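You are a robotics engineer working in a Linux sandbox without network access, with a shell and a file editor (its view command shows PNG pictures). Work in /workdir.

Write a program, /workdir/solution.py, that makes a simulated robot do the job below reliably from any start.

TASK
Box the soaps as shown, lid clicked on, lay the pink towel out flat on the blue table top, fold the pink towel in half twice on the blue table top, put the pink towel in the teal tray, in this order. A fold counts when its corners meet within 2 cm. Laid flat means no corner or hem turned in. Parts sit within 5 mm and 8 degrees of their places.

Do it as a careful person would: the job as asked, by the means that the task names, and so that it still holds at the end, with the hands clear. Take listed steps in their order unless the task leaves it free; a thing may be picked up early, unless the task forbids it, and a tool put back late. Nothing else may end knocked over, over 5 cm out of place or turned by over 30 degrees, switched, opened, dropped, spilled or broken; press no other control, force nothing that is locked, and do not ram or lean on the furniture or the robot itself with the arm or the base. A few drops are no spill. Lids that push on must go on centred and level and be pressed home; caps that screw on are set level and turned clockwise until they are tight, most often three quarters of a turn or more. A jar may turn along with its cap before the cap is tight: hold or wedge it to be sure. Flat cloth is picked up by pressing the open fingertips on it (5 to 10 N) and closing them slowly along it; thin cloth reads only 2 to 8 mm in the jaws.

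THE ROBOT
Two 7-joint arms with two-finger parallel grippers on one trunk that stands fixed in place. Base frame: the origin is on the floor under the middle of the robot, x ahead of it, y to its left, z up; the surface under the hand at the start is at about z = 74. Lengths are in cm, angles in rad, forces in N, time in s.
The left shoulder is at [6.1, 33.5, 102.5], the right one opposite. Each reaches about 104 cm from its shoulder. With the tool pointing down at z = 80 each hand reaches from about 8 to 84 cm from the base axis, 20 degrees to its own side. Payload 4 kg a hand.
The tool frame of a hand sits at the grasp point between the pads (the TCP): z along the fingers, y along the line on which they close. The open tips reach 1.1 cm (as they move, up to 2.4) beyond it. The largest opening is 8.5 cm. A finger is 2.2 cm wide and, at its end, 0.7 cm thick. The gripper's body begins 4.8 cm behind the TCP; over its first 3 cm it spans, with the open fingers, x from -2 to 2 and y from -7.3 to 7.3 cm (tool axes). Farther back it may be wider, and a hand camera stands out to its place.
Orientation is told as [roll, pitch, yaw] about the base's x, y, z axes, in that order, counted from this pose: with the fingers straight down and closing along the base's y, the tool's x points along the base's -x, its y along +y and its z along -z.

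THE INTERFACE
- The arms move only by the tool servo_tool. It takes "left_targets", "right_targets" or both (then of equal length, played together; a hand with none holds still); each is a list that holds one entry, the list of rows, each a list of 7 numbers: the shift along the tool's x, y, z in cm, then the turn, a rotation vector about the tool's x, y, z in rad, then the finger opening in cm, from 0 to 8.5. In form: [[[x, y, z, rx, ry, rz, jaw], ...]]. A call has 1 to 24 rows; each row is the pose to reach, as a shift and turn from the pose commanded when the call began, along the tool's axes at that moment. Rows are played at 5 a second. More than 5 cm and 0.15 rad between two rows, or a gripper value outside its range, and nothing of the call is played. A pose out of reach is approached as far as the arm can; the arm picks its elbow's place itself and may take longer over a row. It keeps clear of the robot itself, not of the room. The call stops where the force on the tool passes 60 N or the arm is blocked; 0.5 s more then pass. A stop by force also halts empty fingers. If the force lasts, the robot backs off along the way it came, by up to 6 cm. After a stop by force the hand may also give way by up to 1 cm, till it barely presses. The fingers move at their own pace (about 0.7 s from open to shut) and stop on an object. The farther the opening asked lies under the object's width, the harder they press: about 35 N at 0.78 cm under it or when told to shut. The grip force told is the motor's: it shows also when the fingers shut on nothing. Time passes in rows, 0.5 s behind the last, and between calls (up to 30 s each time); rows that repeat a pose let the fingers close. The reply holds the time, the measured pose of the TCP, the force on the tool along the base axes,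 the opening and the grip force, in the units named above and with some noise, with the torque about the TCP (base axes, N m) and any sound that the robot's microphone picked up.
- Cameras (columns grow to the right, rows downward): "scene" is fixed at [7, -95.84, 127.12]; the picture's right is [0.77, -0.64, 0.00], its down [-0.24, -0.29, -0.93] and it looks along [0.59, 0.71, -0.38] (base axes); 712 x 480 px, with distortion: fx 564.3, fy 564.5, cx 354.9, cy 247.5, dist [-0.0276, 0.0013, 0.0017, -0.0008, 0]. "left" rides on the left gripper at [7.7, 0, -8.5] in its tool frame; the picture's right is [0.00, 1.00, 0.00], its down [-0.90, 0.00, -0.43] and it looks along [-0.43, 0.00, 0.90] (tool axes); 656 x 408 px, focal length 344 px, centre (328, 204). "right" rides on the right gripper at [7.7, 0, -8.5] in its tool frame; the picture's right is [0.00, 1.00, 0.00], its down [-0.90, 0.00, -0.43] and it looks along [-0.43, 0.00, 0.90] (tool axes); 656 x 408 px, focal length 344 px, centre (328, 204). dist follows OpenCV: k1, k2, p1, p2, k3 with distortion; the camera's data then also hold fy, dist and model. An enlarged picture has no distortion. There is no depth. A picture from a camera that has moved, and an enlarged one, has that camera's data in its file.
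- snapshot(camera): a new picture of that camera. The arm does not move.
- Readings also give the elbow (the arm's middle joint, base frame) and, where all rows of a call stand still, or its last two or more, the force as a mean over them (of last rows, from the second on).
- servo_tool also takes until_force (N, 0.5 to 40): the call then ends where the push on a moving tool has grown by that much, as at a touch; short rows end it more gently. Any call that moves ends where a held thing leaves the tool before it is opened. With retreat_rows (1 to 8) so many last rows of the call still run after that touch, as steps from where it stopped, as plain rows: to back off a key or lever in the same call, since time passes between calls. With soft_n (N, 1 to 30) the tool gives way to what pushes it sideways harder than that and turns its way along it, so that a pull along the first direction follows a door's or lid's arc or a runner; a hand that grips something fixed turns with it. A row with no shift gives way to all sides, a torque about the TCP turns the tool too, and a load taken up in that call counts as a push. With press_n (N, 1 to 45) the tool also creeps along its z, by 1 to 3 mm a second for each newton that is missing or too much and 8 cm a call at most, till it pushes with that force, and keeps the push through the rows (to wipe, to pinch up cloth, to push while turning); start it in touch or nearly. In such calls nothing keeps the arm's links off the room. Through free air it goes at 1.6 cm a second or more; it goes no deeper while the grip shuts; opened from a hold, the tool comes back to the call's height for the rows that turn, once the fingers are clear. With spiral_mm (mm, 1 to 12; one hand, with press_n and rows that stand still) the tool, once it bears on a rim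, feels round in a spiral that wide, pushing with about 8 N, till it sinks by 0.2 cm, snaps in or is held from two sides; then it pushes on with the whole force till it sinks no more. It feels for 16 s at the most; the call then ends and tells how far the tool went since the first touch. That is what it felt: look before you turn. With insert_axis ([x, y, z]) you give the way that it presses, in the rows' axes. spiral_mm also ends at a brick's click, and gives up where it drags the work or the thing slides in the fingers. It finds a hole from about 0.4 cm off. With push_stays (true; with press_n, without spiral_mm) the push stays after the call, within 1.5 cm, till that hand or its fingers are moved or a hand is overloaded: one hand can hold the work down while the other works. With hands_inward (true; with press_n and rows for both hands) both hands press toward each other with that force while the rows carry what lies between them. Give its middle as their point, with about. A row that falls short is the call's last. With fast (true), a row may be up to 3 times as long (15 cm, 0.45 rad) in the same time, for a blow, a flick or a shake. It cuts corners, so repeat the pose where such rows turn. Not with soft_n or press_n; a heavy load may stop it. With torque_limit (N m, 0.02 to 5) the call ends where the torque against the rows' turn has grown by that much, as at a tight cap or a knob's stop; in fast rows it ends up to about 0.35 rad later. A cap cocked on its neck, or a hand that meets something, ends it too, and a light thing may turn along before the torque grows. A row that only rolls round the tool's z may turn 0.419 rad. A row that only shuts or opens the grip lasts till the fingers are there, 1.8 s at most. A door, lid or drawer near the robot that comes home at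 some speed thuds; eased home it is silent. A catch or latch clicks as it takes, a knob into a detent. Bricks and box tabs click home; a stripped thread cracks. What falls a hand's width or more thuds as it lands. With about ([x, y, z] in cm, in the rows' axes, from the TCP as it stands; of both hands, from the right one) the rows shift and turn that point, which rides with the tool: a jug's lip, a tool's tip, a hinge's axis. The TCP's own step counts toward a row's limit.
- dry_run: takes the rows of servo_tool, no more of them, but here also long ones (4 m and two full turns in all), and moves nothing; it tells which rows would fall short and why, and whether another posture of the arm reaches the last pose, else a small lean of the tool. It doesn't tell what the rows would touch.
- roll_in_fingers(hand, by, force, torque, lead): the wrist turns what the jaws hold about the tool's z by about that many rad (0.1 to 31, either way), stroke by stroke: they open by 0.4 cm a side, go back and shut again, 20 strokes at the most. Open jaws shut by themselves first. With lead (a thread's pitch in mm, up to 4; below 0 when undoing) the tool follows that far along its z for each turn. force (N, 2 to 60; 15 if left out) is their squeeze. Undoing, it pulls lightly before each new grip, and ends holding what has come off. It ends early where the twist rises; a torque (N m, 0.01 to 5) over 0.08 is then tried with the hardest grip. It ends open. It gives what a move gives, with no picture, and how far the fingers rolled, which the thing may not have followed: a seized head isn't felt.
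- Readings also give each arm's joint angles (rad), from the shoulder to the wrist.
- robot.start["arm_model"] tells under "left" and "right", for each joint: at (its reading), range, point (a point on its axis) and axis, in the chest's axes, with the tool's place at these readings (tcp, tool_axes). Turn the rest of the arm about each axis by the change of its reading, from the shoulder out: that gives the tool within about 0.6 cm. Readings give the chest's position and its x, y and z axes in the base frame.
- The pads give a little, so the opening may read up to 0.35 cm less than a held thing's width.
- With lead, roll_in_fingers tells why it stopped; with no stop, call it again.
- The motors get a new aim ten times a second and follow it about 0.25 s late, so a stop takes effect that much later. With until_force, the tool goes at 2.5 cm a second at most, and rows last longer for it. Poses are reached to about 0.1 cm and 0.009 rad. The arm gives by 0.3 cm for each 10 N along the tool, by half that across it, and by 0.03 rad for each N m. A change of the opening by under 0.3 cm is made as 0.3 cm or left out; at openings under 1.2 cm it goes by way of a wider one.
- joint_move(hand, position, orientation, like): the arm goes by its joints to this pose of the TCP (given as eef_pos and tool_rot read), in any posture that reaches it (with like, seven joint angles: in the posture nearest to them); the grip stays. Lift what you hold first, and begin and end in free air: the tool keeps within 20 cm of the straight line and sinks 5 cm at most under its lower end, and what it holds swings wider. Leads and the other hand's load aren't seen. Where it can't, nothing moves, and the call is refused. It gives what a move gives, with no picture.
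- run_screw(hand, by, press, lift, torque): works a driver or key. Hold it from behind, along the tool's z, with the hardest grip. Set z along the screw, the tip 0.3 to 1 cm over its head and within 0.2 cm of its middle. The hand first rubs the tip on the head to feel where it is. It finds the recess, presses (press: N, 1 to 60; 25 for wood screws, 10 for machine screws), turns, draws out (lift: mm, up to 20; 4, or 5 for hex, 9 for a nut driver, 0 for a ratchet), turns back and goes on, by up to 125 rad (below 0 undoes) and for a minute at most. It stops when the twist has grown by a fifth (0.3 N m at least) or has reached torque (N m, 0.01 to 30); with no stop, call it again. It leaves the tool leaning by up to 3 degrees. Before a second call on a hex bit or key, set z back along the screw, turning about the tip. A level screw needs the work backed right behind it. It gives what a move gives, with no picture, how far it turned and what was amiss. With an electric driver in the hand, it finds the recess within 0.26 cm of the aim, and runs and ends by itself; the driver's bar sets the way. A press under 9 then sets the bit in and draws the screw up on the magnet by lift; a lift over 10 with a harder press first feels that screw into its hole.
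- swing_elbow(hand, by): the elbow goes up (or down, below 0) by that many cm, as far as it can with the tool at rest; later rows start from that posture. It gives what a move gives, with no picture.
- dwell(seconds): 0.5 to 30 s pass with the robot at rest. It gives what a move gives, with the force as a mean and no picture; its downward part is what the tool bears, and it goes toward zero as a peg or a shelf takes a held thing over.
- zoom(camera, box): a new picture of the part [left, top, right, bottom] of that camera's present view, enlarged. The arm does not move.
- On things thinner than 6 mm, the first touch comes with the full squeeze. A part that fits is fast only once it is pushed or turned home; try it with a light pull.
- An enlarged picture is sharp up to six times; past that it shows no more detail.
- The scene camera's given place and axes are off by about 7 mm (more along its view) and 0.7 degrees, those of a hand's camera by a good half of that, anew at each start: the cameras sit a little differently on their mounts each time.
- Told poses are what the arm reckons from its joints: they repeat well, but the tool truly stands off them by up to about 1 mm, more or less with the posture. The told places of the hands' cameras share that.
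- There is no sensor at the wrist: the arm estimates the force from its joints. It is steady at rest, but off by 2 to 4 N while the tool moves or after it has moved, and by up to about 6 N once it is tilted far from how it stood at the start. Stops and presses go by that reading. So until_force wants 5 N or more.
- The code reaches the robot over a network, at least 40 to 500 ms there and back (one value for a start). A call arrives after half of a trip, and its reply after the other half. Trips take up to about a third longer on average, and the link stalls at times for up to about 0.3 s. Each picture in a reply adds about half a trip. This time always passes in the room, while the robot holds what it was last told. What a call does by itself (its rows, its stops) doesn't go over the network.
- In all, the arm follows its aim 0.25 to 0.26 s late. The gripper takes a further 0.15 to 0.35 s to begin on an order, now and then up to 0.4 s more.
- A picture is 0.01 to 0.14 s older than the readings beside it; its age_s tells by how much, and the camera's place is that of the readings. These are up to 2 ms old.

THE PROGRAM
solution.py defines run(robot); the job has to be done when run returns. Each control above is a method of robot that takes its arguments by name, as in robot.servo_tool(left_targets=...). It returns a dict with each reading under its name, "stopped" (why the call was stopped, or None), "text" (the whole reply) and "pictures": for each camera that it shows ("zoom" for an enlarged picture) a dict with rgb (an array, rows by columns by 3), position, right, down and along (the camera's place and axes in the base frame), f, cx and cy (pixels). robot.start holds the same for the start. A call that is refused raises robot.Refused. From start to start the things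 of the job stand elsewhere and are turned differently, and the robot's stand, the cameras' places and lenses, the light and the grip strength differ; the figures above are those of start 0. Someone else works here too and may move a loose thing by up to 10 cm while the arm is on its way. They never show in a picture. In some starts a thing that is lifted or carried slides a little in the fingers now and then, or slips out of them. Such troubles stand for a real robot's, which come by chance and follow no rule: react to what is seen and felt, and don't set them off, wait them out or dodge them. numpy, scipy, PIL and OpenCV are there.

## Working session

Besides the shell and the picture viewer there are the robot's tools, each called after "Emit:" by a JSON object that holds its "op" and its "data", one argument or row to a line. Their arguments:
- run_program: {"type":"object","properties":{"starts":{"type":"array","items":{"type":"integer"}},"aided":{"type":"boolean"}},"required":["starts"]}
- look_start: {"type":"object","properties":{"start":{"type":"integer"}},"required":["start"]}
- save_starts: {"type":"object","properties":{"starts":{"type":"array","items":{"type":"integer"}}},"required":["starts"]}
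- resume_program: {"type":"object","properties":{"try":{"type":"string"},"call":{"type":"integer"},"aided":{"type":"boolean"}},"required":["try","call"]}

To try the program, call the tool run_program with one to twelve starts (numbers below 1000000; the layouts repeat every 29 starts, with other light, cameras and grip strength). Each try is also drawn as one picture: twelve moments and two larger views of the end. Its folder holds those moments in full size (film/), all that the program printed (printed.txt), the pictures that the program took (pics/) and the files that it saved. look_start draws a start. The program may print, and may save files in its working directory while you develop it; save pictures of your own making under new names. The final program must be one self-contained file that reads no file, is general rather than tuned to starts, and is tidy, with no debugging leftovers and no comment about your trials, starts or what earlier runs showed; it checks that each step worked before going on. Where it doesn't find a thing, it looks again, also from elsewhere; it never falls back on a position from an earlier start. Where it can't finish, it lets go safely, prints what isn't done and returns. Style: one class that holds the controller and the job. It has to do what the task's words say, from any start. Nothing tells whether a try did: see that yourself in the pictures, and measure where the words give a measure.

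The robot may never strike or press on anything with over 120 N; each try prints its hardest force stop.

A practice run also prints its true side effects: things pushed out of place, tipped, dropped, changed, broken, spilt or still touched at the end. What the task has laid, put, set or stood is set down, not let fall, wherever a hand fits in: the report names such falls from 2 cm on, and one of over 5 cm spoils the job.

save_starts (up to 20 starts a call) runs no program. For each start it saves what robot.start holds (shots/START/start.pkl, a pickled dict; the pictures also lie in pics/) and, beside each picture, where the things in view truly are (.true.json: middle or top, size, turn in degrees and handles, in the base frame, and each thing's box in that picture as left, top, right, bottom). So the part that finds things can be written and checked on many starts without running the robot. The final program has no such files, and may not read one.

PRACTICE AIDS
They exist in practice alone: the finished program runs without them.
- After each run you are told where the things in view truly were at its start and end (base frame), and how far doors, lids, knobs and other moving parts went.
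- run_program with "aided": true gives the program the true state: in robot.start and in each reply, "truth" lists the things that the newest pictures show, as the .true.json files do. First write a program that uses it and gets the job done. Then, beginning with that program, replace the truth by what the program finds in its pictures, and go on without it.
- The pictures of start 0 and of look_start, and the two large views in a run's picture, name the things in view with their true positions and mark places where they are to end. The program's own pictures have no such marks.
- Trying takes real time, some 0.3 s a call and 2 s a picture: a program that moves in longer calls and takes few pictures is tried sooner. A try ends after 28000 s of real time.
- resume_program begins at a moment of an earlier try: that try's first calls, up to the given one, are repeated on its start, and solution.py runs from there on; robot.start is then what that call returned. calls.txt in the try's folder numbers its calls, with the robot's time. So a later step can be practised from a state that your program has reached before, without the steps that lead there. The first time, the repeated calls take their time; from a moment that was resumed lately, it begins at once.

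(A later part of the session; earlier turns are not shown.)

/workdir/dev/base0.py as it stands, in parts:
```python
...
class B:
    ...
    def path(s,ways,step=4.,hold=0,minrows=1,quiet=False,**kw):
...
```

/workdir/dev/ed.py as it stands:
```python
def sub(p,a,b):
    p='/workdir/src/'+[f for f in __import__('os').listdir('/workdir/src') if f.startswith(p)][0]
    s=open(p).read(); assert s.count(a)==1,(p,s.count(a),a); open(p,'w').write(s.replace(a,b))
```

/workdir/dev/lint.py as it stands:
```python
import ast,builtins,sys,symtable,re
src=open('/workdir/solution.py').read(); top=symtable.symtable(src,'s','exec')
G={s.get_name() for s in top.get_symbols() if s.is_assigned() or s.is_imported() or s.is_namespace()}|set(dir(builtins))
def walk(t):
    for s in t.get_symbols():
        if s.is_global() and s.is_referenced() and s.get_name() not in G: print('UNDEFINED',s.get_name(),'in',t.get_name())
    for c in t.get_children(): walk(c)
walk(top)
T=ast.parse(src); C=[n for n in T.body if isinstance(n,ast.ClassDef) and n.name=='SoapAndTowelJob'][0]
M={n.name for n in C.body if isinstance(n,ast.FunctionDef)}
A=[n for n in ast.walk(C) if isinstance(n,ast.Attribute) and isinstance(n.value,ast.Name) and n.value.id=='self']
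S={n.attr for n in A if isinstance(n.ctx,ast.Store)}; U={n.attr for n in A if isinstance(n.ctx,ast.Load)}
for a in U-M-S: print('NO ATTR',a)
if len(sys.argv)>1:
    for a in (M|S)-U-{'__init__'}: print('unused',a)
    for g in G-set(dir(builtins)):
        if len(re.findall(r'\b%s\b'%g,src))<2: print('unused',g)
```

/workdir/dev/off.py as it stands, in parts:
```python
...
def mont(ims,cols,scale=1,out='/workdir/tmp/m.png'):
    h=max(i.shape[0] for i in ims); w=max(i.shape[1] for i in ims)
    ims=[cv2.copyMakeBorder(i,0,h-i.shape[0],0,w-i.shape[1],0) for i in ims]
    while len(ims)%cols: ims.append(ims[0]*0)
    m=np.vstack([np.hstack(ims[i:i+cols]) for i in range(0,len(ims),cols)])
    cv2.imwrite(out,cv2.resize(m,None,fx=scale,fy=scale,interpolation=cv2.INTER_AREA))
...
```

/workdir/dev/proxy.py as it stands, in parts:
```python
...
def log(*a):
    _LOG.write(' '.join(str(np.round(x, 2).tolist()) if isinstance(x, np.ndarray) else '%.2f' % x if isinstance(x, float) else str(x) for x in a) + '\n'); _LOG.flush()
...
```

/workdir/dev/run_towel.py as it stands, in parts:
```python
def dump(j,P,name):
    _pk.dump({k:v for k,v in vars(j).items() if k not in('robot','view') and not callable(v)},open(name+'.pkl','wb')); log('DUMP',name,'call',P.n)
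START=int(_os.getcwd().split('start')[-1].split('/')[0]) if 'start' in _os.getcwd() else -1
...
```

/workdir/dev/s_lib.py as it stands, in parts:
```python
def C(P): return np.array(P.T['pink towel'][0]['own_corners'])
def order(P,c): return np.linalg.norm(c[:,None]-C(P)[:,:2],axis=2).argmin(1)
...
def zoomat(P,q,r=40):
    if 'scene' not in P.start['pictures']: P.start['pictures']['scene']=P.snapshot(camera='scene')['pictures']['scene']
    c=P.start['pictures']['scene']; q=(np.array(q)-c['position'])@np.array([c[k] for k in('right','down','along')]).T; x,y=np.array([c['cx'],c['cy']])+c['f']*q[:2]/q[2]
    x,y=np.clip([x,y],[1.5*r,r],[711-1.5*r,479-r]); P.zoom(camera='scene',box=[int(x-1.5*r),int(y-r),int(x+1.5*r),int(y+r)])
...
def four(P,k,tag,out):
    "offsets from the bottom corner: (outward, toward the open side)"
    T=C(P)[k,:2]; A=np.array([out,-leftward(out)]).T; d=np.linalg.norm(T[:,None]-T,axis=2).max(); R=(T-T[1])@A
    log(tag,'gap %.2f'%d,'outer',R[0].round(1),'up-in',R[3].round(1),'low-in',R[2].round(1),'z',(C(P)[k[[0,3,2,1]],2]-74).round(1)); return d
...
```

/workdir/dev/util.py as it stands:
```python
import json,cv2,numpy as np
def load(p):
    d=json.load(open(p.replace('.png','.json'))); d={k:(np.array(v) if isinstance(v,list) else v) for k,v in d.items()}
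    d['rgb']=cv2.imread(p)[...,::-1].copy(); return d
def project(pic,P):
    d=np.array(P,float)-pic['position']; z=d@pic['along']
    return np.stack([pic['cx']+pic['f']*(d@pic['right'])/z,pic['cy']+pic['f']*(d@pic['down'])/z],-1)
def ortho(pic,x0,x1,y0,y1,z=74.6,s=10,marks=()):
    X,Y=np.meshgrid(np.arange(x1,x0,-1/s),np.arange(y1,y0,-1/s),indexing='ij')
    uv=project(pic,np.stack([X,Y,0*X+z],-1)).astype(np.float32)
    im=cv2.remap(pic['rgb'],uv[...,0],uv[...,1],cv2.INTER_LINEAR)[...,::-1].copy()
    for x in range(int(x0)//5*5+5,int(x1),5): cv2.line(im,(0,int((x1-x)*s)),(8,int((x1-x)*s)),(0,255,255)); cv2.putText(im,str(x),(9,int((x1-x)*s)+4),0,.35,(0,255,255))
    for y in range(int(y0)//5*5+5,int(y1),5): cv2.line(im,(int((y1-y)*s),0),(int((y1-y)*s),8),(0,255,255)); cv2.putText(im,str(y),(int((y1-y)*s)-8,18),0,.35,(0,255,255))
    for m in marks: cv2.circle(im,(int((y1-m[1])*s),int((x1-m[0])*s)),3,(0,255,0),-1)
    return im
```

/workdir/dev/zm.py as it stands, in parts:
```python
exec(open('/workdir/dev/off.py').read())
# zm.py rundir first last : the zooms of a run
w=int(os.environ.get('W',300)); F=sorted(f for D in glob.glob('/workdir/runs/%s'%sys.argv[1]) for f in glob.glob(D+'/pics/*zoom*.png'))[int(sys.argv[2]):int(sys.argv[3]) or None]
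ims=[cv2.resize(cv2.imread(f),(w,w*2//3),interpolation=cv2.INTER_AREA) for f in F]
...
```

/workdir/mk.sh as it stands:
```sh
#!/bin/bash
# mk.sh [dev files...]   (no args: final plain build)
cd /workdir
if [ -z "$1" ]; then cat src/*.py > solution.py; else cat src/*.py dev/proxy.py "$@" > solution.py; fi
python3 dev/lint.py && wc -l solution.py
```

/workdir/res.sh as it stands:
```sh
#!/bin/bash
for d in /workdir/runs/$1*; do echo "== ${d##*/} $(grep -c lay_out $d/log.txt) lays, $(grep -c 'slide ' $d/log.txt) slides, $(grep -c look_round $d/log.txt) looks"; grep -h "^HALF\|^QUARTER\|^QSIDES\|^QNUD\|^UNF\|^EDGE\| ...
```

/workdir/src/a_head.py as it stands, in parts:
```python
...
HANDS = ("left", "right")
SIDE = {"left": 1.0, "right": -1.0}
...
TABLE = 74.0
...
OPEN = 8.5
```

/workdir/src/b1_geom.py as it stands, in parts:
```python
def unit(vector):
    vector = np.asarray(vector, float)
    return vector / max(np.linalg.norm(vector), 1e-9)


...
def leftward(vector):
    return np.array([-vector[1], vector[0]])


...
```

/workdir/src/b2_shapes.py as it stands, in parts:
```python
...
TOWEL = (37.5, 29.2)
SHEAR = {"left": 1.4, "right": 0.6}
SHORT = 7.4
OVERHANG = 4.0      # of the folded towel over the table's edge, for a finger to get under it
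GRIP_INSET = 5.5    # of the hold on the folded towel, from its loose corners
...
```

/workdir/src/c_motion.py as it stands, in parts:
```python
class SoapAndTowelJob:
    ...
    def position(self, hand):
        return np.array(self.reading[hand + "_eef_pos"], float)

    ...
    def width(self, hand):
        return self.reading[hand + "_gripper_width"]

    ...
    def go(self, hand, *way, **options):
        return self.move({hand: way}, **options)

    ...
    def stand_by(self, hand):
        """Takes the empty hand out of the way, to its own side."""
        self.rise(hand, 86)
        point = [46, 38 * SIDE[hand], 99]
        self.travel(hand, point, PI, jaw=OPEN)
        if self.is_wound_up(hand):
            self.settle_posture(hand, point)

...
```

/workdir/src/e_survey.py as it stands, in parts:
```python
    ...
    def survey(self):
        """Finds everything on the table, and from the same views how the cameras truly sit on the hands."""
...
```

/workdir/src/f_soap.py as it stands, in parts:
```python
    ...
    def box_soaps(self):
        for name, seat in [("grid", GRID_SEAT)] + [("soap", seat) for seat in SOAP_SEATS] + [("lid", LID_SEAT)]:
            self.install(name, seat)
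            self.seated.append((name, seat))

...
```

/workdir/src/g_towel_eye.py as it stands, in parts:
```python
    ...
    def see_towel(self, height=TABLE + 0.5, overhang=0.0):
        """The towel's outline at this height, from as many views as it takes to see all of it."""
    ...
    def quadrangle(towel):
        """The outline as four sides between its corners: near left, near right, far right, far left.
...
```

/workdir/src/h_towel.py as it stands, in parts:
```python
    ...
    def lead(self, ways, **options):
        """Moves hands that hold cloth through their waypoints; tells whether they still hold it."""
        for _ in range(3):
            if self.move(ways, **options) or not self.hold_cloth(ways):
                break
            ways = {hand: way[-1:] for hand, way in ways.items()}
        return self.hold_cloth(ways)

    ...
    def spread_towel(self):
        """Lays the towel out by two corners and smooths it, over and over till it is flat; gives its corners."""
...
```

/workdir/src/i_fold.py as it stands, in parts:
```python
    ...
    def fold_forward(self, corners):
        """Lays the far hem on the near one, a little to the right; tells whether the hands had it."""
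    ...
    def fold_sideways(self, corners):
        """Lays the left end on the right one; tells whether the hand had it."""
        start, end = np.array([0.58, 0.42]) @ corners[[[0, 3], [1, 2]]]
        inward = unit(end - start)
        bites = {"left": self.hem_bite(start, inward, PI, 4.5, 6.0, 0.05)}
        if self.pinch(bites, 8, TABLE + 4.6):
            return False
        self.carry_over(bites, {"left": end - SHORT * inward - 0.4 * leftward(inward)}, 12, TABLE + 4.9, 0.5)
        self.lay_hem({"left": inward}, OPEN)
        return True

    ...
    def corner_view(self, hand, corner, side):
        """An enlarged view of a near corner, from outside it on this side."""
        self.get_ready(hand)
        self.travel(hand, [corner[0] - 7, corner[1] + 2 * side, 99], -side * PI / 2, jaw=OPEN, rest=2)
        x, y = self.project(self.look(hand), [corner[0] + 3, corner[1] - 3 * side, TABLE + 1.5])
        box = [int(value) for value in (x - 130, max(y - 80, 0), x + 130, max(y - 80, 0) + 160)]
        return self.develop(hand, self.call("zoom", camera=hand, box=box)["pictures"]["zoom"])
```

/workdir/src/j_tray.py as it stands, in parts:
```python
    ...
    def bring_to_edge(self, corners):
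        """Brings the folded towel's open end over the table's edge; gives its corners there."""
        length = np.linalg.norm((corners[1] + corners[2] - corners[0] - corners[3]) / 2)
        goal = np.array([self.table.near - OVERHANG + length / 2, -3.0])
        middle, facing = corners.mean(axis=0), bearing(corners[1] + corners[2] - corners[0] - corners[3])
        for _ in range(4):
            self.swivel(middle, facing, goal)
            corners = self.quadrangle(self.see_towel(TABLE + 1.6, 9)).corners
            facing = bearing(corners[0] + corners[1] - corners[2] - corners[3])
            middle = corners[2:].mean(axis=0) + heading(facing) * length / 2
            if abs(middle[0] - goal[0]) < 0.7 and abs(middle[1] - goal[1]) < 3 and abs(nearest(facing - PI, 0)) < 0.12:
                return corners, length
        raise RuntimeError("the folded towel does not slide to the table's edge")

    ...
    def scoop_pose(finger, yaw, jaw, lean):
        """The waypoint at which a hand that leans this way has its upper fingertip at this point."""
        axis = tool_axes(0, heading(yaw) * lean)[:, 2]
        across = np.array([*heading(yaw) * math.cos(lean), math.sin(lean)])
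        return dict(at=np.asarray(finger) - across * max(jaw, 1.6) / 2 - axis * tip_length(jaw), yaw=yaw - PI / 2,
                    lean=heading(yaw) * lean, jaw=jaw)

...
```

```bash
cd /workdir; W=200 ./res.sh 045 '^  #.*gap'
```

```text
== 045_start10 1 lays, 0 slides, 0 looks
HALF 0.40 L [-0.0,-1.9] R [-0.7,-0.4] crept [[0.1,-0.1],[1.0,-0.3]] sides [38.0,15.0,38.0,14.8]
QUARTER gap 1.00 outer [-0.6,0.7] up-in [0.3,0.4] low-in [0.4,0.6] z [2.2,1.5,0.9,0.3]
QSIDES [19.4,15.3,18.4,16.1] 0.87 crept [-0.5,0.8]
EDGE gap 1.10 outer [-0.1,1.1] up-in [0.7,0.7] low-in [0.5,0.7] z [2.1,0.1,-1.0,-1.6]
  #208 [27.5,-0.7,81.6] w8.52 F[1.9,1.0,-1.2] gap 1.10 outer [-0.1,1.1] up-in [0.7,0.7] low-in [0.5,0.7] z [2.1,0.1,-1.0,-1.6]
  #210 [26.8,-0.9,74.7] w8.52 F[1.6,1.7,-1.7] gap 1.10 outer [-0.1,1.1] up-in [0.7,0.7] low-in [0.5,0.7] z [2.1,0.1,-1.0,-1.6]
  #212 [30.6,-0.8,74.4] w8.52 F[0.9,1.0,-1.3] gap 1.20 outer [0.0,1.2] up-in [0.8,0.8] low-in [0.6,0.8] z [2.1,0.2,-1.1,-1.8]
  #214 [27.8,-0.6,77.2] w2.95 F[3.0,0.9,-2.3] gap 2.16 outer [-1.8,1.2] up-in [-0.3,0.7] low-in [0.0,0.9] z [6.1,5.7,4.8,3.1]
  #216 [27.5,-0.8,76.8] w1.08 F[4.0,1.5,1.4] gap 2.59 outer [-1.2,2.3] up-in [0.2,1.7] low-in [0.6,2.0] z [5.0,4.7,3.9,3.4]
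  #218 [39.3,-0.7,91.7] w1.08 F[0.4,2.3,-2.7] gap 3.05 outer [-2.0,2.3] up-in [-0.4,1.8] low-in [0.1,2.1] z [20.1,20.3,19.7,19.1]
WIDTH 1.08 [0.8,0.4,-0.3,2.0,0.9,0.7,-0.2]
  #222 [55.7,-43.0,89.0] w1.08 F[2.3,1.6,-2.1] gap 3.11 outer [-2.2,2.2] up-in [-0.5,1.8] low-in [0.0,2.1] z [17.3,17.4,16.8,16.2]
  #224 [45.4,-42.4,78.4] w1.08 F[2.7,1.9,0.4] gap 3.18 outer [-2.3,2.2] up-in [-0.6,1.8] low-in [0.0,2.2] z [6.7,7.0,6.3,5.9]
  #226 [45.2,-42.4,78.1] w1.08 F[3.6,2.3,2.1] gap 3.04 outer [-2.2,2.1] up-in [-0.6,1.7] low-in [0.1,2.1] z [6.4,6.7,6.0,5.6]
  #228 [43.6,-42.3,77.3] w6.00 F[1.8,0.7,-1.1] gap 1.71 outer [-1.6,0.6] up-in [-0.2,0.2] low-in [-0.1,0.6] z [2.8,2.5,1.9,1.4]
  #230 [43.6,-42.3,88.3] w5.95 F[0.3,0.5,-2.1] gap 1.71 outer [-1.6,0.6] up-in [-0.3,0.1] low-in [-0.2,0.5] z [2.6,1.9,1.3,0.7]
FINAL gap 1.71 outer [-1.6,0.7] up-in [-0.3,0.1] low-in [-0.2,0.5] z [2.6,1.9,1.3,0.7]
END 01:59:38 468.70 687.27
== 045_start15 2 lays, 1 slides, 0 looks
HALF 1.20 L [-0.2,-1.8] R [-0.3,-0.5] crept [[0.2,0.4],[-0.5,-0.1]] sides [38.5,14.7,37.9,14.8]
QUARTER gap 1.24 outer [-0.7,0.6] up-in [-0.2,-0.3] low-in [0.5,0.3] z [2.2,1.6,1.2,0.3]
QSIDES [18.9,14.9,19.0,15.0] 0.66 crept [-0.6,1.3]
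EDGE gap 1.48 outer [-0.4,0.8] up-in [0.0,-0.2] low-in [0.9,0.1] z [1.2,0.6,-0.2,-0.9]
  #276 [27.8,-0.8,81.5] w8.49 F[2.9,-0.3,-0.1] gap 1.48 outer [-0.4,0.8] up-in [0.0,-0.2] low-in [0.9,0.1] z [1.2,0.6,-0.2,-0.9]
  #278 [26.8,-1.1,74.9] w8.49 F[3.8,-0.1,-0.9] gap 1.48 outer [-0.4,0.8] up-in [0.0,-0.2] low-in [0.9,0.1] z [1.2,0.6,-0.2,-0.9]
  #280 [30.6,-1.1,74.4] w8.49 F[3.5,-1.0,0.2] gap 1.48 outer [-0.4,0.8] up-in [0.0,-0.2] low-in [0.9,0.1] z [1.2,0.6,-0.2,-0.9]
  #282 [27.9,-1.0,77.2] w2.97 F[3.1,-1.2,0.2] gap 1.43 outer [-0.8,0.7] up-in [-0.4,-0.2] low-in [0.5,0.1] z [3.5,3.4,3.2,2.1]
  #284 [27.3,-1.1,76.7] w1.08 F[4.6,-0.9,1.4] gap 1.43 outer [-1.0,0.9] up-in [-0.5,0.0] low-in [0.3,0.3] z [3.8,3.3,3.1,1.6]
  #286 [39.4,-1.0,91.7] w1.03 F[2.0,-0.5,-0.5] gap 3.18 outer [-2.9,1.3] up-in [-1.7,0.5] low-in [-0.9,0.7] z [19.5,18.8,19.1,17.3]
WIDTH 1.03 [0.8,0.4,-0.3,2.0,0.9,0.7,-0.2]
  #290 [52.7,-31.4,89.0] w1.03 F[2.5,-0.7,0.0] gap 3.03 outer [-3.0,0.4] up-in [-1.7,-0.2] low-in [-0.7,0.5] z [16.8,16.1,16.2,14.4]
  #292 [42.8,-29.3,78.9] w1.03 F[2.7,-1.0,2.5] gap 3.01 outer [-3.0,0.2] up-in [-1.6,-0.2] low-in [-0.8,0.4] z [6.7,5.9,6.1,4.8]
  #294 [42.6,-29.2,78.2] w1.08 F[1.1,-0.7,6.9] gap 2.92 outer [-2.9,0.3] up-in [-1.4,-0.2] low-in [-0.7,0.4] z [6.0,5.2,5.4,4.1]
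  #296 [41.0,-28.8,77.1] w6.00 F[3.9,-0.9,1.5] gap 1.58 outer [-1.5,0.5] up-in [-0.8,-0.4] low-in [0.0,0.2] z [2.5,2.0,1.6,0.7]
  #298 [41.0,-28.9,88.0] w5.96 F[1.3,0.0,0.3] gap 1.63 outer [-1.5,0.6] up-in [-0.8,-0.4] low-in [0.1,0.3] z [2.2,1.9,1.5,0.7]
FINAL gap 1.63 outer [-1.3,0.9] up-in [-0.9,-0.2] low-in [0.2,0.3] z [2.2,1.9,1.5,0.7]
END 02:03:49 642.00 937.59
== 045_start3 2 lays, 0 slides, 0 looks
HALF 0.80 L [0.8,-1.9] R [0.1,-0.2] crept [[0.5,0.2],[-0.1,-0.5]] sides [38.4,14.5,37.6,15.1]
QUARTER gap 2.50 outer [-2.0,-0.7] up-in [-1.4,-0.7] low-in [0.4,-0.0] z [2.5,1.7,1.4,0.5]
QSIDES [19.9,14.3,17.8,16.4] 1.06 crept [-0.3,0.4]
EDGE gap 1.77 outer [-0.4,-0.1] up-in [0.1,-0.3] low-in [1.4,-0.4] z [2.1,0.7,-2.1,-2.8]
  #212 [32.6,-2.0,81.1] w8.53 F[0.7,1.3,0.0] gap 1.77 outer [-0.4,-0.1] up-in [0.1,-0.3] low-in [1.3,-0.6] z [2.1,0.7,-2.1,-2.8]
  #214 [31.5,-1.9,74.5] w8.53 F[0.6,1.5,-0.2] gap 1.77 outer [-0.4,-0.1] up-in [0.1,-0.3] low-in [1.3,-0.6] z [2.1,0.7,-2.1,-2.8]
  #216 [35.3,-1.9,74.3] w8.53 F[-0.5,1.0,0.1] gap 1.53 outer [1.0,-0.1] up-in [1.5,-0.3] low-in [1.4,-0.5] z [2.1,0.8,-2.8,-3.4]
  #218 [32.6,-1.8,77.2] w2.99 F[1.6,1.5,-0.3] gap 2.41 outer [-0.9,1.8] up-in [-0.1,1.2] low-in [0.7,0.0] z [4.4,3.5,-0.1,-0.9]
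  #220 [32.1,-1.9,76.7] w1.45 F[3.8,0.9,3.0] gap 2.48 outer [-1.1,1.6] up-in [-0.4,1.4] low-in [0.6,-0.2] z [4.7,3.8,-0.4,-1.0]
  #222 [44.2,-1.7,91.6] w1.36 F[-0.3,1.7,0.2] gap 4.65 outer [-3.9,1.9] up-in [-2.4,1.7] low-in [0.2,-0.3] z [19.2,18.8,15.3,14.6]
WIDTH 1.36 [0.7,0.4,-0.3,1.9,0.9,0.7,-0.0]
  #226 [63.0,-37.8,89.0] w1.33 F[-0.3,2.2,-0.3] gap 4.55 outer [-3.8,1.3] up-in [-2.1,1.4] low-in [0.5,-0.2] z [16.8,16.1,12.5,11.6]
  #228 [52.6,-36.4,78.4] w1.36 F[1.3,2.0,5.8] gap 4.12 outer [-3.4,1.5] up-in [-2.1,1.5] low-in [0.4,-0.1] z [6.3,5.5,1.8,0.9]
  #230 [52.5,-36.2,78.0] w1.36 F[0.6,0.2,8.5] gap 4.22 outer [-3.8,0.9] up-in [-2.3,1.3] low-in [0.3,-0.1] z [6.3,5.2,1.5,0.7]
  #232 [51.2,-36.0,77.1] w6.09 F[-1.6,0.9,2.2] gap 2.52 outer [-1.9,1.0] up-in [-1.6,0.8] low-in [0.6,1.3] z [4.4,3.8,2.6,0.7]
  #234 [51.2,-35.9,88.0] w6.03 F[-1.3,1.1,-0.6] gap 2.40 outer [-1.7,1.6] up-in [-1.3,1.2] low-in [0.7,1.5] z [3.9,3.3,1.9,0.7]
FINAL gap 2.40 outer [-1.4,1.8] up-in [-1.1,1.4] low-in [0.9,1.4] z [3.9,3.3,1.9,0.7]
END 01:59:46 488.90 697.56
== 045_start9 2 lays, 0 slides, 0 looks
HALF 0.00 L [0.0,-1.0] R [0.0,-0.6] crept [[0.4,0.0],[-1.0,-0.2]] sides [38.9,14.5,38.2,15.1]
QUARTER gap 1.80 outer [-1.0,0.2] up-in [0.1,0.5] low-in [0.8,0.1] z [2.0,1.6,1.3,0.3]
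QSIDES [20.0,14.7,18.6,15.1] 0.87 crept [0.6,0.3]
EDGE gap 2.19 outer [-0.8,0.7] up-in [0.4,0.5] low-in [1.2,-0.2] z [1.4,0.4,0.0,-1.0]
  #218 [27.8,-0.9,81.2] w8.53 F[-2.0,-0.6,1.2] gap 2.19 outer [-0.8,0.7] up-in [0.4,0.5] low-in [1.2,-0.2] z [1.4,0.4,0.0,-1.0]
  #220 [26.8,-1.0,74.9] w8.53 F[-1.8,-1.0,0.1] gap 2.19 outer [-0.8,0.7] up-in [0.4,0.5] low-in [1.2,-0.2] z [1.4,0.4,0.0,-1.1]
  #222 [30.6,-0.9,74.3] w8.53 F[-3.3,-2.0,0.9] gap 2.24 outer [-0.8,0.8] up-in [0.4,0.5] low-in [1.2,-0.2] z [1.5,0.4,0.0,-1.1]
  #224 [27.9,-1.0,77.2] w2.93 F[-2.0,-3.0,0.3] gap 2.02 outer [-1.2,1.2] up-in [0.0,0.7] low-in [0.5,0.1] z [3.3,3.5,3.6,2.3]
  #226 [27.4,-0.9,76.8] w1.19 F[-1.0,-2.8,1.6] gap 1.92 outer [-1.0,1.3] up-in [0.1,0.7] low-in [0.5,0.1] z [3.1,3.5,3.6,2.2]
  #228 [39.4,-1.0,91.7] w1.13 F[-2.2,-2.6,-1.2] gap 2.69 outer [-2.0,1.8] up-in [-0.8,1.1] low-in [-0.3,0.4] z [18.5,19.1,19.3,17.6]
WIDTH 1.13 [0.8,0.4,-0.3,2.0,0.9,0.7,-0.2]
  #232 [58.2,-30.1,89.0] w1.13 F[-2.2,0.4,0.4] gap 2.28 outer [-1.0,1.8] up-in [0.0,0.8] low-in [0.4,0.0] z [15.8,16.2,16.3,14.8]
  #234 [48.0,-33.2,78.5] w1.16 F[-0.9,-1.5,1.3] gap 1.75 outer [-0.7,1.6] up-in [-0.1,0.8] low-in [0.1,0.1] z [5.1,5.7,6.0,4.4]
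  #236 [48.0,-33.3,78.1] w1.19 F[0.1,0.5,7.3] gap 1.66 outer [-0.6,1.5] up-in [-0.2,0.7] low-in [0.1,0.0] z [4.7,5.3,5.6,4.0]
  #238 [46.3,-33.8,77.1] w6.09 F[-1.8,-0.8,3.1] gap 2.44 outer [-0.6,1.6] up-in [0.4,0.6] low-in [0.8,-0.4] z [2.3,1.9,1.8,0.7]
  #240 [46.4,-33.8,88.0] w6.00 F[-1.6,-1.8,0.5] gap 2.52 outer [-0.5,1.7] up-in [0.5,0.6] low-in [0.9,-0.4] z [2.3,1.8,1.8,0.7]
FINAL gap 2.52 outer [-1.0,1.5] up-in [0.3,0.7] low-in [1.0,-0.1] z [2.3,1.8,1.8,0.7]
END 01:59:43 474.30 685.56
```

```bash
cd /workdir && python3 - <<'E'
exec(open('/workdir/dev/off.py').read())
ims=[]
for D in sorted(glob.glob('/workdir/runs/045*')):
    F=sorted(glob.glob(D+'/pics/*zoom*.png'))
    for i in (5,6,7,8,11,13,15):
        im=cv2.imread(F[min(i,len(F)-1)]); h,w=im.shape[:2]
        if i<15: im=im[h//8:,w//6:w-w//6]
        im=cv2.resize(im,(250,220),interpolation=cv2.INTER_AREA); cv2.putText(im,D[-2:]+' '+os.path.basename(F[min(i,len(F)-1)])[:3],(3,14),0,0.45,(255,255,255)); ims.append(im)
mont(ims,7)
E
```

```text
(no output)
```

View /workdir/tmp/m.png

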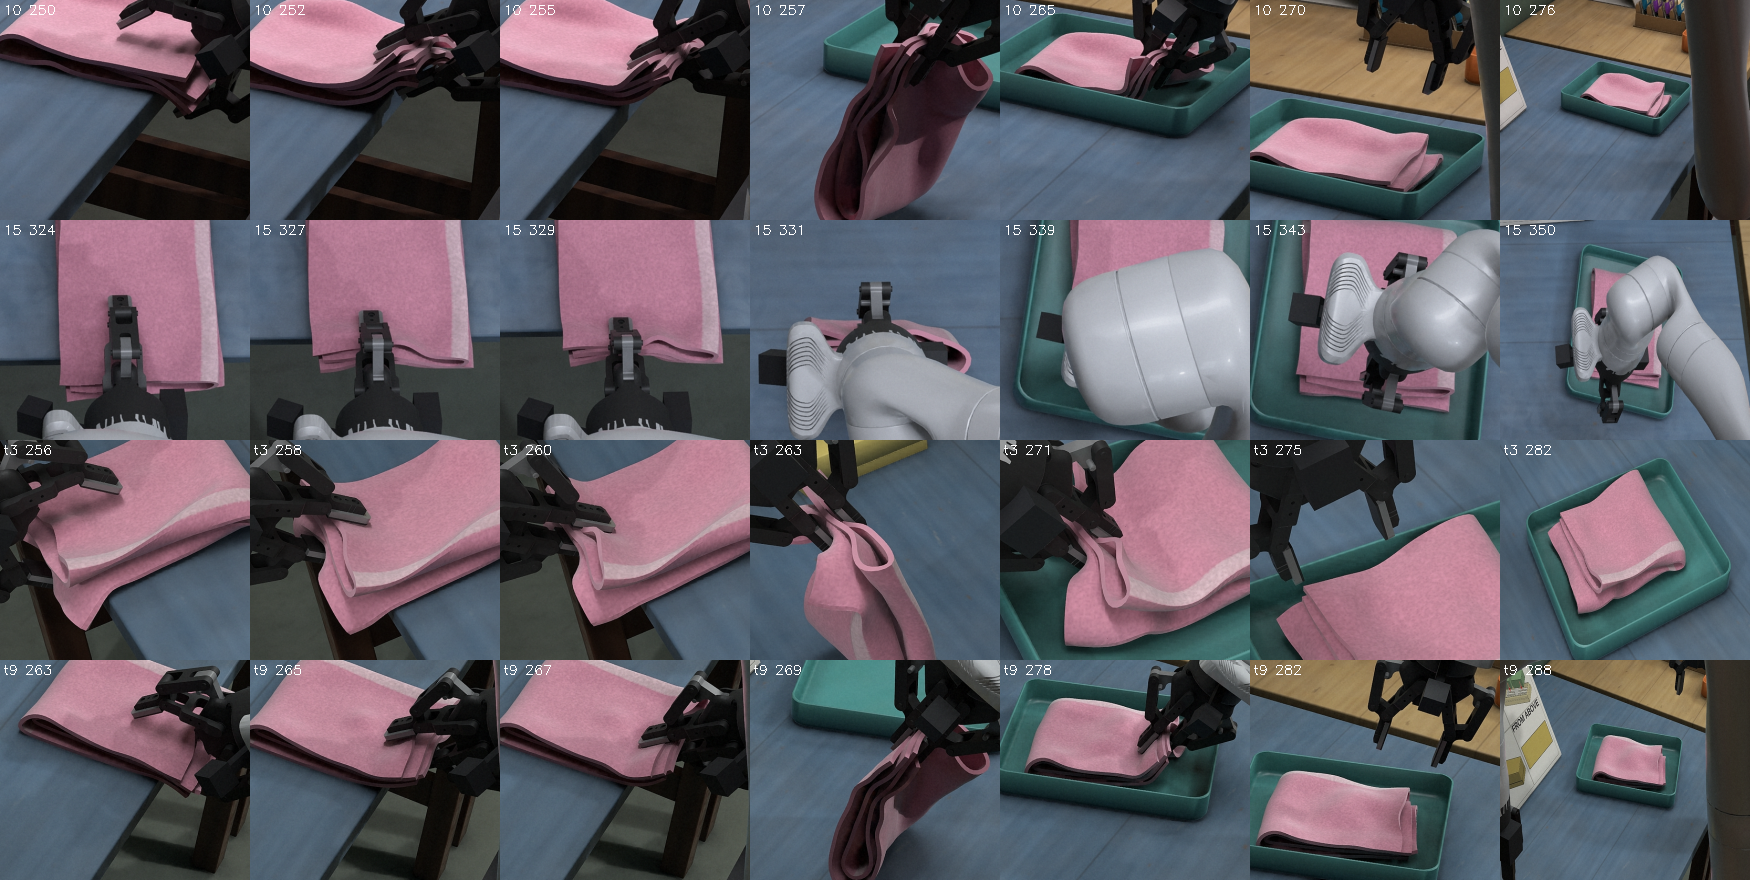

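```bash
cd /workdir && grep -h "QUARTER\|QNUD\|NUD" runs/038*/log.txt runs/039*/log.txt | cut -c1-220 | head -30; grep -n "QNUD" dev/*.py | cut -c1-400
```

```text
NUDGE half3X 3.00 4 [1.0, 0.0] w 0.74 rose [0.1, 0.0, 0.0, 2.0] moved [[0.2, 0.2], [0.0, 0.1], [0.0, 0.1], [1.2, 0.5]]
NUDGE half2Y 3.00 4 [1.0, 0.0] w 4.02 rose [0.0, 0.0, 0.0, 0.0] moved [[-0.6, -0.5], [-0.2, -0.5], [0.1, -0.4], [-0.7, -0.7]]
NUDGE half3Y 4.00 4 [1.0, 0.0] w 0.62 rose [-0.1, 0.0, 0.0, 1.2] moved [[3.1, 1.4], [-1.0, 2.2], [-1.0, 2.3], [0.1, 0.3]]
NUDGE half2X 4.00 7 [1.0, 0.0] w 0.39 rose [0.0, 0.0, 0.7, 0.0] moved [[-0.1, 0.0], [-1.0, 0.6], [1.1, 1.0], [0.1, 0.3]]
NUDGE half3X 2.20 7 [1.0, 0.0] w 4.02 rose [0.0, 0.0, 0.0, 0.0] moved [[-0.4, 0.1], [0.0, 0.0], [0.0, 0.0], [0.1, 0.7]]
QUARTER [[3.2, -0.8], [0.0, 0.0], [1.7, 0.4], [1.6, -2.1]]
NUDGE quarterY 3.00 4 [-3.2, 0.8] w 4.02 rose [0.0, 0.0, 0.0, 0.0] moved [[-0.5, -0.1], [0.0, -0.1], [-0.2, 0.1], [-0.2, -0.3]]
NUDGE quarterY 4.00 4 [-2.7, 0.8] w 0.47 rose [0.7, -0.2, 0.0, 0.1] moved [[-2.9, 1.6], [-0.1, -0.2], [-0.2, -0.3], [-0.3, -0.4]]
NUDGE quarterX 3.00 6 [0.1, -1.0] w 0.43 rose [1.8, 0.2, 0.1, 1.4] moved [[0.0, -1.2], [0.2, -0.3], [0.3, -0.3], [0.2, 0.0]]
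NUDGE quarterY 4.00 7 [0.0, 1.0] w 0.51 rose [1.8, 0.0, 0.0, 0.0] moved [[-0.1, 1.2], [0.1, -0.5], [0.2, -0.1], [0.3, -0.3]]
QUARTER gap 5.94 outer [0.8, 4.9] low-in [0.0, -0.2] up-in [0.1, -1.0] at [32.9, -12.8]
QNUDGED [-0.8, -5.3] gap 3.45 outer [-0.5, 2.3] low-in [0.0, -0.1] up-in [0.5, -1.0] at [34.3, -17.0]
QNUDGED [0.7, -2.7] gap 1.03 outer [0.5, -0.9] low-in [-0.2, -0.3] up-in [0.3, -0.8] at [34.2, -17.3]
QUARTER gap 1.36 outer [-0.1, 0.5] low-in [-0.4, -0.6] up-in [-0.5, -0.8] at [36.2, -13.8]
QNUDGED [-0.2, -1.0] gap 1.33 outer [-0.7, 0.5] low-in [-0.4, -0.5] up-in [-0.4, -0.8] at [36.1, -14.4]
QNUDGED [0.4, -0.9] gap 1.02 outer [-0.1, 0.3] low-in [-0.4, -0.6] up-in [-0.3, -0.7] at [36.2, -15.1]
QUARTER gap 5.32 outer [0.8, 4.3] low-in [-0.6, 0.6] up-in [-0.3, -0.9] at [42.2, -12.4]
QNUDGED [-1.1, -4.4] gap 2.86 outer [1.3, 1.2] low-in [-0.9, 0.5] up-in [-0.4, -1.1] at [42.1, -16.1]
QNUDGED [-1.7, -1.4] gap 2.00 outer [0.1, 0.1] low-in [-1.0, 0.4] up-in [-1.1, -1.5] at [41.3, -16.8]
QUARTER gap 2.09 outer [-1.3, 1.0] low-in [-2.0, -0.6] up-in [-1.6, -0.9] at [35.8, -13.6]
QNUDGED [0.1, -1.5] gap 2.62 outer [-1.8, 0.2] low-in [-2.5, -0.8] up-in [-1.9, -1.0] at [36.2, -13.8]
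QNUDGED [0.3, -0.8] gap 2.60 outer [-2.0, 0.3] low-in [-2.4, -1.0] up-in [-2.0, -1.1] at [37.0, -14.6]
QUARTER gap 4.37 outer [-1.0, 3.0] low-in [-0.3, 0.3] up-in [0.2, -1.2] at [32.6, -11.2]
QNUDGED [1.0, -3.3] gap 3.55 outer [-1.8, 1.8] low-in [-0.6, 0.4] up-in [0.5, -0.9] at [34.0, -13.3]
QNUDGED [1.8, -2.0] gap 3.61 outer [-2.8, 1.5] low-in [-0.4, 0.2] up-in [-0.1, -0.9] at [36.7, -15.4]
dev/s_d.py:24:            j.shift_top('left',T[0]+[3.2,2.2],[1,0],d,76.4); close(c[1]); T=four('QNUDGED %s'%np.round(d,1).tolist())
```

```bash
cd /workdir && cat > tmp/e.py <<'E'
exec(open('/workdir/dev/ed.py').read())
sub('i_',''' - SHORT * inward - 0.4 * leftward(inward)}''',''' - SHORT * inward}''')
sub('b2','''SHEAR = {"left": 1.4, "right": 0.6}
SHORT = 7.4
OVERHANG = 4.0 ''','''SHEAR = {"left": 1.0, "right": 0.6}
SHORT = 6.5
OVERHANG = 3.4 ''')
sub('j_','''        length = np.linalg.norm((corners[1] + corners[2] - corners[0] - corners[3]) / 2)
''','''        length = np.linalg.norm(corners[1] - corners[0])
''')
E
python3 tmp/e.py; cat > dev/s_h.py <<'E'
def take(j,corners,inset,cl,sq):
    def pose(x, z, jaw, lean=0.9): return j.scoop_pose([j.table.near + x, corners[0, 1] - inset, TABLE + z], 0, jaw, lean)
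    def beside_edge(jaw, z=3.0, lean=0.9): return pose(max(jaw, 1.6) * math.cos(lean) - 0.5, z, jaw, lean)
    j.stand_by("left"); j.stand_by("right")
    j.go("right", pose(8, 22, OPEN, 0.3), pose(2, 10, OPEN))
    j.go("right", pose(1, 3.2, OPEN), pace=2, until_force=15)
    j.go("right", beside_edge(OPEN), pace=0.6, until_force=10)
    j.go("right", beside_edge(3.0), rows=14, rest=1)
    if cl<0.9: j.go("right", beside_edge(2.8,2.3,cl), rows=8, rest=1)
    for _ in range(3):
        if j.go("right", beside_edge(1.6, 1.8, cl), beside_edge(sq, 1.8, cl), rows=4, rest=2): break
    return j.lead({"right": [pose(1, 5, sq, cl), pose(5, 11, sq, min(cl,0.7)), pose(12, 16, sq, 0.5)]}, pace=1.5)
def lay(j,mid,length,inset,L,sq):
    def pose(x, z, jaw=sq, lean=L): return j.scoop_pose([mid[0]+x,mid[1]+7.4-inset,z], 0, jaw, min(lean,L))
    end = OVERHANG + 1.7 - length / 2
    j.lead({"right": [pose(4, TABLE + 19, lean=0.25)]}, pace=2)
    j.lead({"right": [pose(7, TABLE + 17), pose(7, TABLE + 13)]}, pace=1.5)
    j.lead({"right": [pose(4, TABLE + 10), pose(end + 2, TABLE + 5), pose(end, TABLE + 2.4)]}, pace=1.0)
    j.go("right", pose(end, TABLE + 1.8), pace=0.3, until_force=8); zoomat(j.robot,j.position('right')+[6,0,-2],45)
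    j.go("right", *[pose(end, TABLE + 1.8, jaw, math.asin(1.4 / (jaw + 0.7))) for jaw in np.arange(2, 6.1, 0.5)], rows=2, rest=2)
    j.go("right", dict(by=[0, 0, 2]), dict(by=[0, 0, 9]), pace=1.5); zoomat(j.robot,[mid[0],mid[1],75],45)
def offs(P,k,out):
    T=C(P)[k,:2]; return ((T-T[1])@np.array([out,-leftward(out)]).T)[[0,3,2]]
def STAGES(j,P,stage):
    j.survey(); j.stand_by('right'); j.box_soaps(); dump(j,P,'boxed')
    for _ in range(3):
        c=j.spread_towel(); dump(j,P,'flat'); k=order(P,c); F=C(P)[k,:2]
        if j.fold_forward(c): break
    for h,q in zip(HANDS,c): j.corner_view(h,q,SIDE[h])
    j.stand_by('right')
    A=np.array([-unit(c[0]-c[3]),-unit(c[1]-c[0])]).T
    s=j.quadrangle(j.see_towel(75.1)); c=s.corners; dump(j,P,'half'); T=C(P)[k,:2]; log('HALF L',((T[3]-T[0])@A).round(1),'R',((T[2]-T[1])@A).round(1),'crept',((T-F)[:2]@A).round(1),'sides',s.sides.round(1))
    j.fold_sideways(c)
    s=j.quadrangle(j.see_towel(75.6)); c=s.corners; dump(j,P,'quarter'); out=-leftward(unit(c[2]-c[1])); four(P,k,'QUARTER',out); log('QSIDES',s.sides.round(1),s.stray,'crept',(C(P)[k[1],:2]-T[1]).round(1))
    j.corner_view('right',c[1],-1); j.stand_by('right')
    if abs(s.sides-[20,15,20,15]).max()>3: return
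    V=[(5.5,.9,0,.4),(5.5,.5,0,.4),(5.5,.9,1.5,.4),(3.5,.5,1.5,.4),(5.5,.9,0,.9),(3.5,.9,0,.4)]
    for i in range(6):
        v=(i+[0,3,1,4][START%4])%6; inset,cl,sq,L=V[v]; before=offs(P,k,out)
        c,l=j.bring_to_edge(c); four(P,k,' edge',unit(c[0]-c[3]))
        if not take(j,c,inset,cl,sq): log('lost'); break
        w=j.width('right'); mid=np.array([max(j.table.near+19,50 if L<.5 else 54),-3]); lay(j,mid,l,inset,L,sq); j.stand_by('right')
        c=j.quadrangle(j.see_towel(75.6)).corners; out=unit(c[0]-c[3]); d=offs(P,k,out)-before
        log('XFER V%d'%v,V[v],'w%.2f'%w,'d',str(d.round(1).tolist()).replace(' ','')); four(P,k,' now',out)
        j.corner_view('right',c[0],1); j.stand_by('right')
        c=np.roll(c,1,axis=0)
E
./mk.sh dev/run_towel.py dev/s_lib.py dev/s_h.py
```

```text
1681 solution.py
```

Emit:
{"op": "run_program", "data": {
  "starts": [4,5,6,7],
  "aided": true
}}

```text
start 4: the program ran to its end; ended at 914 s after 427 calls; force stops 0; side effects: none; picture: runs/046_start4/film.png
truly, at the start (base frame, cm): soap dish middle [58.4, 38.5, 75.1], turned 85.0 degrees; drain grid middle [48.0, 31.6, 75.4], turned -75.0 degrees; green soap middle [50.4, 18.1, 75.2], turned 6.0 degrees; green soap middle [42.3, 6.9, 75.2], turned -55.0 degrees; soap dish lid middle [78.7, 24.5, 75.4], turned -73.0 degrees; pink towel middle [49.7, -5.9, 76.0], its own corners [[57.9, 0.1, 74.5], [56.3, -13.7, 74.3], [58.8, -17.5, 74.8], [40.4, 3.7, 75.0]], 32% lying open; blue table top top [69.2, -3.0, 74.0], turned -90.0 degrees; towel tray top [53.1, -41.2, 74.4], turned -63.0 degrees; leaflet middle [84.2, -10.6, 87.3], turned -82.0 degrees; teal tray middle [53.1, -41.2, 75.7], turned -63.0 degrees
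truly, at the end (base frame, cm): soap dish middle [58.5, 38.5, 75.1], turned 85.0 degrees; soap dish lid middle [58.5, 38.5, 76.6], turned 85.0 degrees; pink towel middle [55.9, -1.9, 75.8], its own corners [[63.7, 12.5, 74.9], [48.6, 5.0, 74.5], [51.8, 6.2, 74.3], [50.3, 4.4, 75.3]], 27% lying open; blue table top top [69.2, -3.0, 74.0], turned -90.0 degrees; towel tray top [53.1, -41.2, 74.4], turned -63.0 degrees; teal tray middle [53.1, -41.2, 75.7], turned -63.0 degrees

start 5: the program ran to its end; ended at 1087 s after 456 calls; force stops 0; side effects: none; picture: runs/046_start5/film.png
truly, at the start (base frame, cm): soap dish middle [69.2, 38.5, 75.1], turned -84.0 degrees; drain grid middle [53.7, 24.1, 75.4], turned -86.0 degrees; green soap middle [45.1, 32.1, 75.2], turned -138.0 degrees; green soap middle [63.8, 22.3, 75.2], turned -166.0 degrees; soap dish lid middle [81.0, 22.6, 75.4], turned 102.0 degrees; pink towel middle [58.2, -5.1, 76.1], its own corners [[67.8, -2.4, 74.3], [62.2, -14.2, 74.3], [61.4, -19.4, 74.5], [54.4, 6.9, 75.8]], 31% lying open; blue table top top [74.2, -3.0, 74.0], turned -90.0 degrees; towel tray top [67.6, -31.6, 74.4], turned -93.0 degrees
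truly, at the end (base frame, cm): soap dish middle [69.4, 38.9, 75.1], turned -84.0 degrees; soap dish lid middle [69.4, 38.9, 76.6], turned 96.0 degrees; pink towel middle [57.0, -2.4, 75.5], its own corners [[50.0, 3.6, 76.9], [47.9, 5.1, 74.4], [47.8, 3.6, 74.9], [47.8, 2.6, 75.8]], 26% lying open; blue table top top [74.2, -3.0, 74.0], turned -90.0 degrees; towel tray top [67.6, -31.6, 74.4], turned -93.0 degrees; teal tray middle [67.6, -31.6, 75.7], turned -93.0 degrees

start 6: the program ran to its end; ended at 972 s after 467 calls; force stops 0; side effects: none; picture: runs/046_start6/film.png
truly, at the start (base frame, cm): soap dish middle [57.6, 24.2, 75.1], turned -101.0 degrees; drain grid middle [45.4, 24.2, 75.4], turned -96.0 degrees; green soap middle [41.5, 36.2, 75.2], turned 97.0 degrees; green soap middle [38.6, 26.1, 75.2], turned 96.0 degrees; soap dish lid middle [71.3, 29.7, 75.4], turned -132.0 degrees; pink towel middle [57.8, -6.4, 76.2], its own corners [[67.4, -3.8, 74.5], [61.8, -15.5, 74.3], [61.1, -20.6, 74.5], [54.7, 5.4, 76.2]], 30% lying open; blue table top top [69.2, -3.0, 74.0], turned -90.0 degrees; towel tray top [54.0, -41.7, 74.4], turned -60.0 degrees; leaflet middle [85.7, -1.6, 87.3], turned -85.0 degrees; teal tray middle [54.0, -41.7, 75.7], turned -60.0 degrees
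truly, at the end (base frame, cm): soap dish middle [51.1, 35.8, 75.1], turned 180.0 degrees; soap dish lid middle [51.1, 35.8, 76.6], turned 180.0 degrees; pink towel middle [53.5, -2.2, 75.9], its own corners [[49.5, 4.4, 76.1], [44.3, 1.9, 74.3], [45.1, 4.5, 74.6], [45.8, -2.1, 75.6]], 24% lying open; blue table top top [69.2, -3.0, 74.0], turned -90.0 degrees; towel tray top [54.0, -41.7, 74.4], turned -60.0 degrees; teal tray middle [54.0, -41.7, 75.7], turned -60.0 degrees

start 7: the program ran to its end; ended at 888 s after 381 calls; force stops 0; side effects: none; picture: runs/046_start7/film.png
truly, at the start (base frame, cm): soap dish middle [58.5, 30.8, 75.1], turned -96.0 degrees; drain grid middle [48.9, 22.8, 75.4], turned -98.0 degrees; green soap middle [40.9, 37.2, 75.2], turned 11.0 degrees; green soap middle [39.8, 9.8, 75.2], turned -95.0 degrees; soap dish lid middle [81.4, 30.8, 75.4], turned -63.0 degrees; pink towel middle [53.1, -2.7, 76.0], its own corners [[62.4, -0.2, 74.4], [57.2, -12.0, 74.3], [58.2, -15.5, 75.3], [49.7, 8.7, 75.0]], 28% lying open; blue table top top [69.2, 2.0, 74.0], turned -90.0 degrees; towel tray top [50.3, -30.6, 74.4], turned -83.0 degrees; teal tray middle [50.3, -30.6, 75.7], turned -83.0 degrees; leaflet middle [85.2, -2.2, 87.3], turned -80.0 degrees
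truly, at the end (base frame, cm): soap dish middle [51.4, 36.5, 75.1], turned -180.0 degrees; soap dish lid middle [51.4, 36.5, 76.6], turned 0.0 degrees; pink towel middle [43.6, -2.2, 75.6], its own corners [[37.6, 4.7, 76.7], [34.4, 3.1, 74.4], [36.0, 4.5, 75.0], [35.7, 3.6, 75.5]], 25% lying open; blue table top top [69.2, 2.0, 74.0], turned -90.0 degrees; towel tray top [50.3, -30.6, 74.4], turned -83.0 degrees; teal tray middle [50.3, -30.6, 75.7], turned -83.0 degrees; leaflet middle [85.2, -2.2, 87.3], turned -80.0 degrees
```

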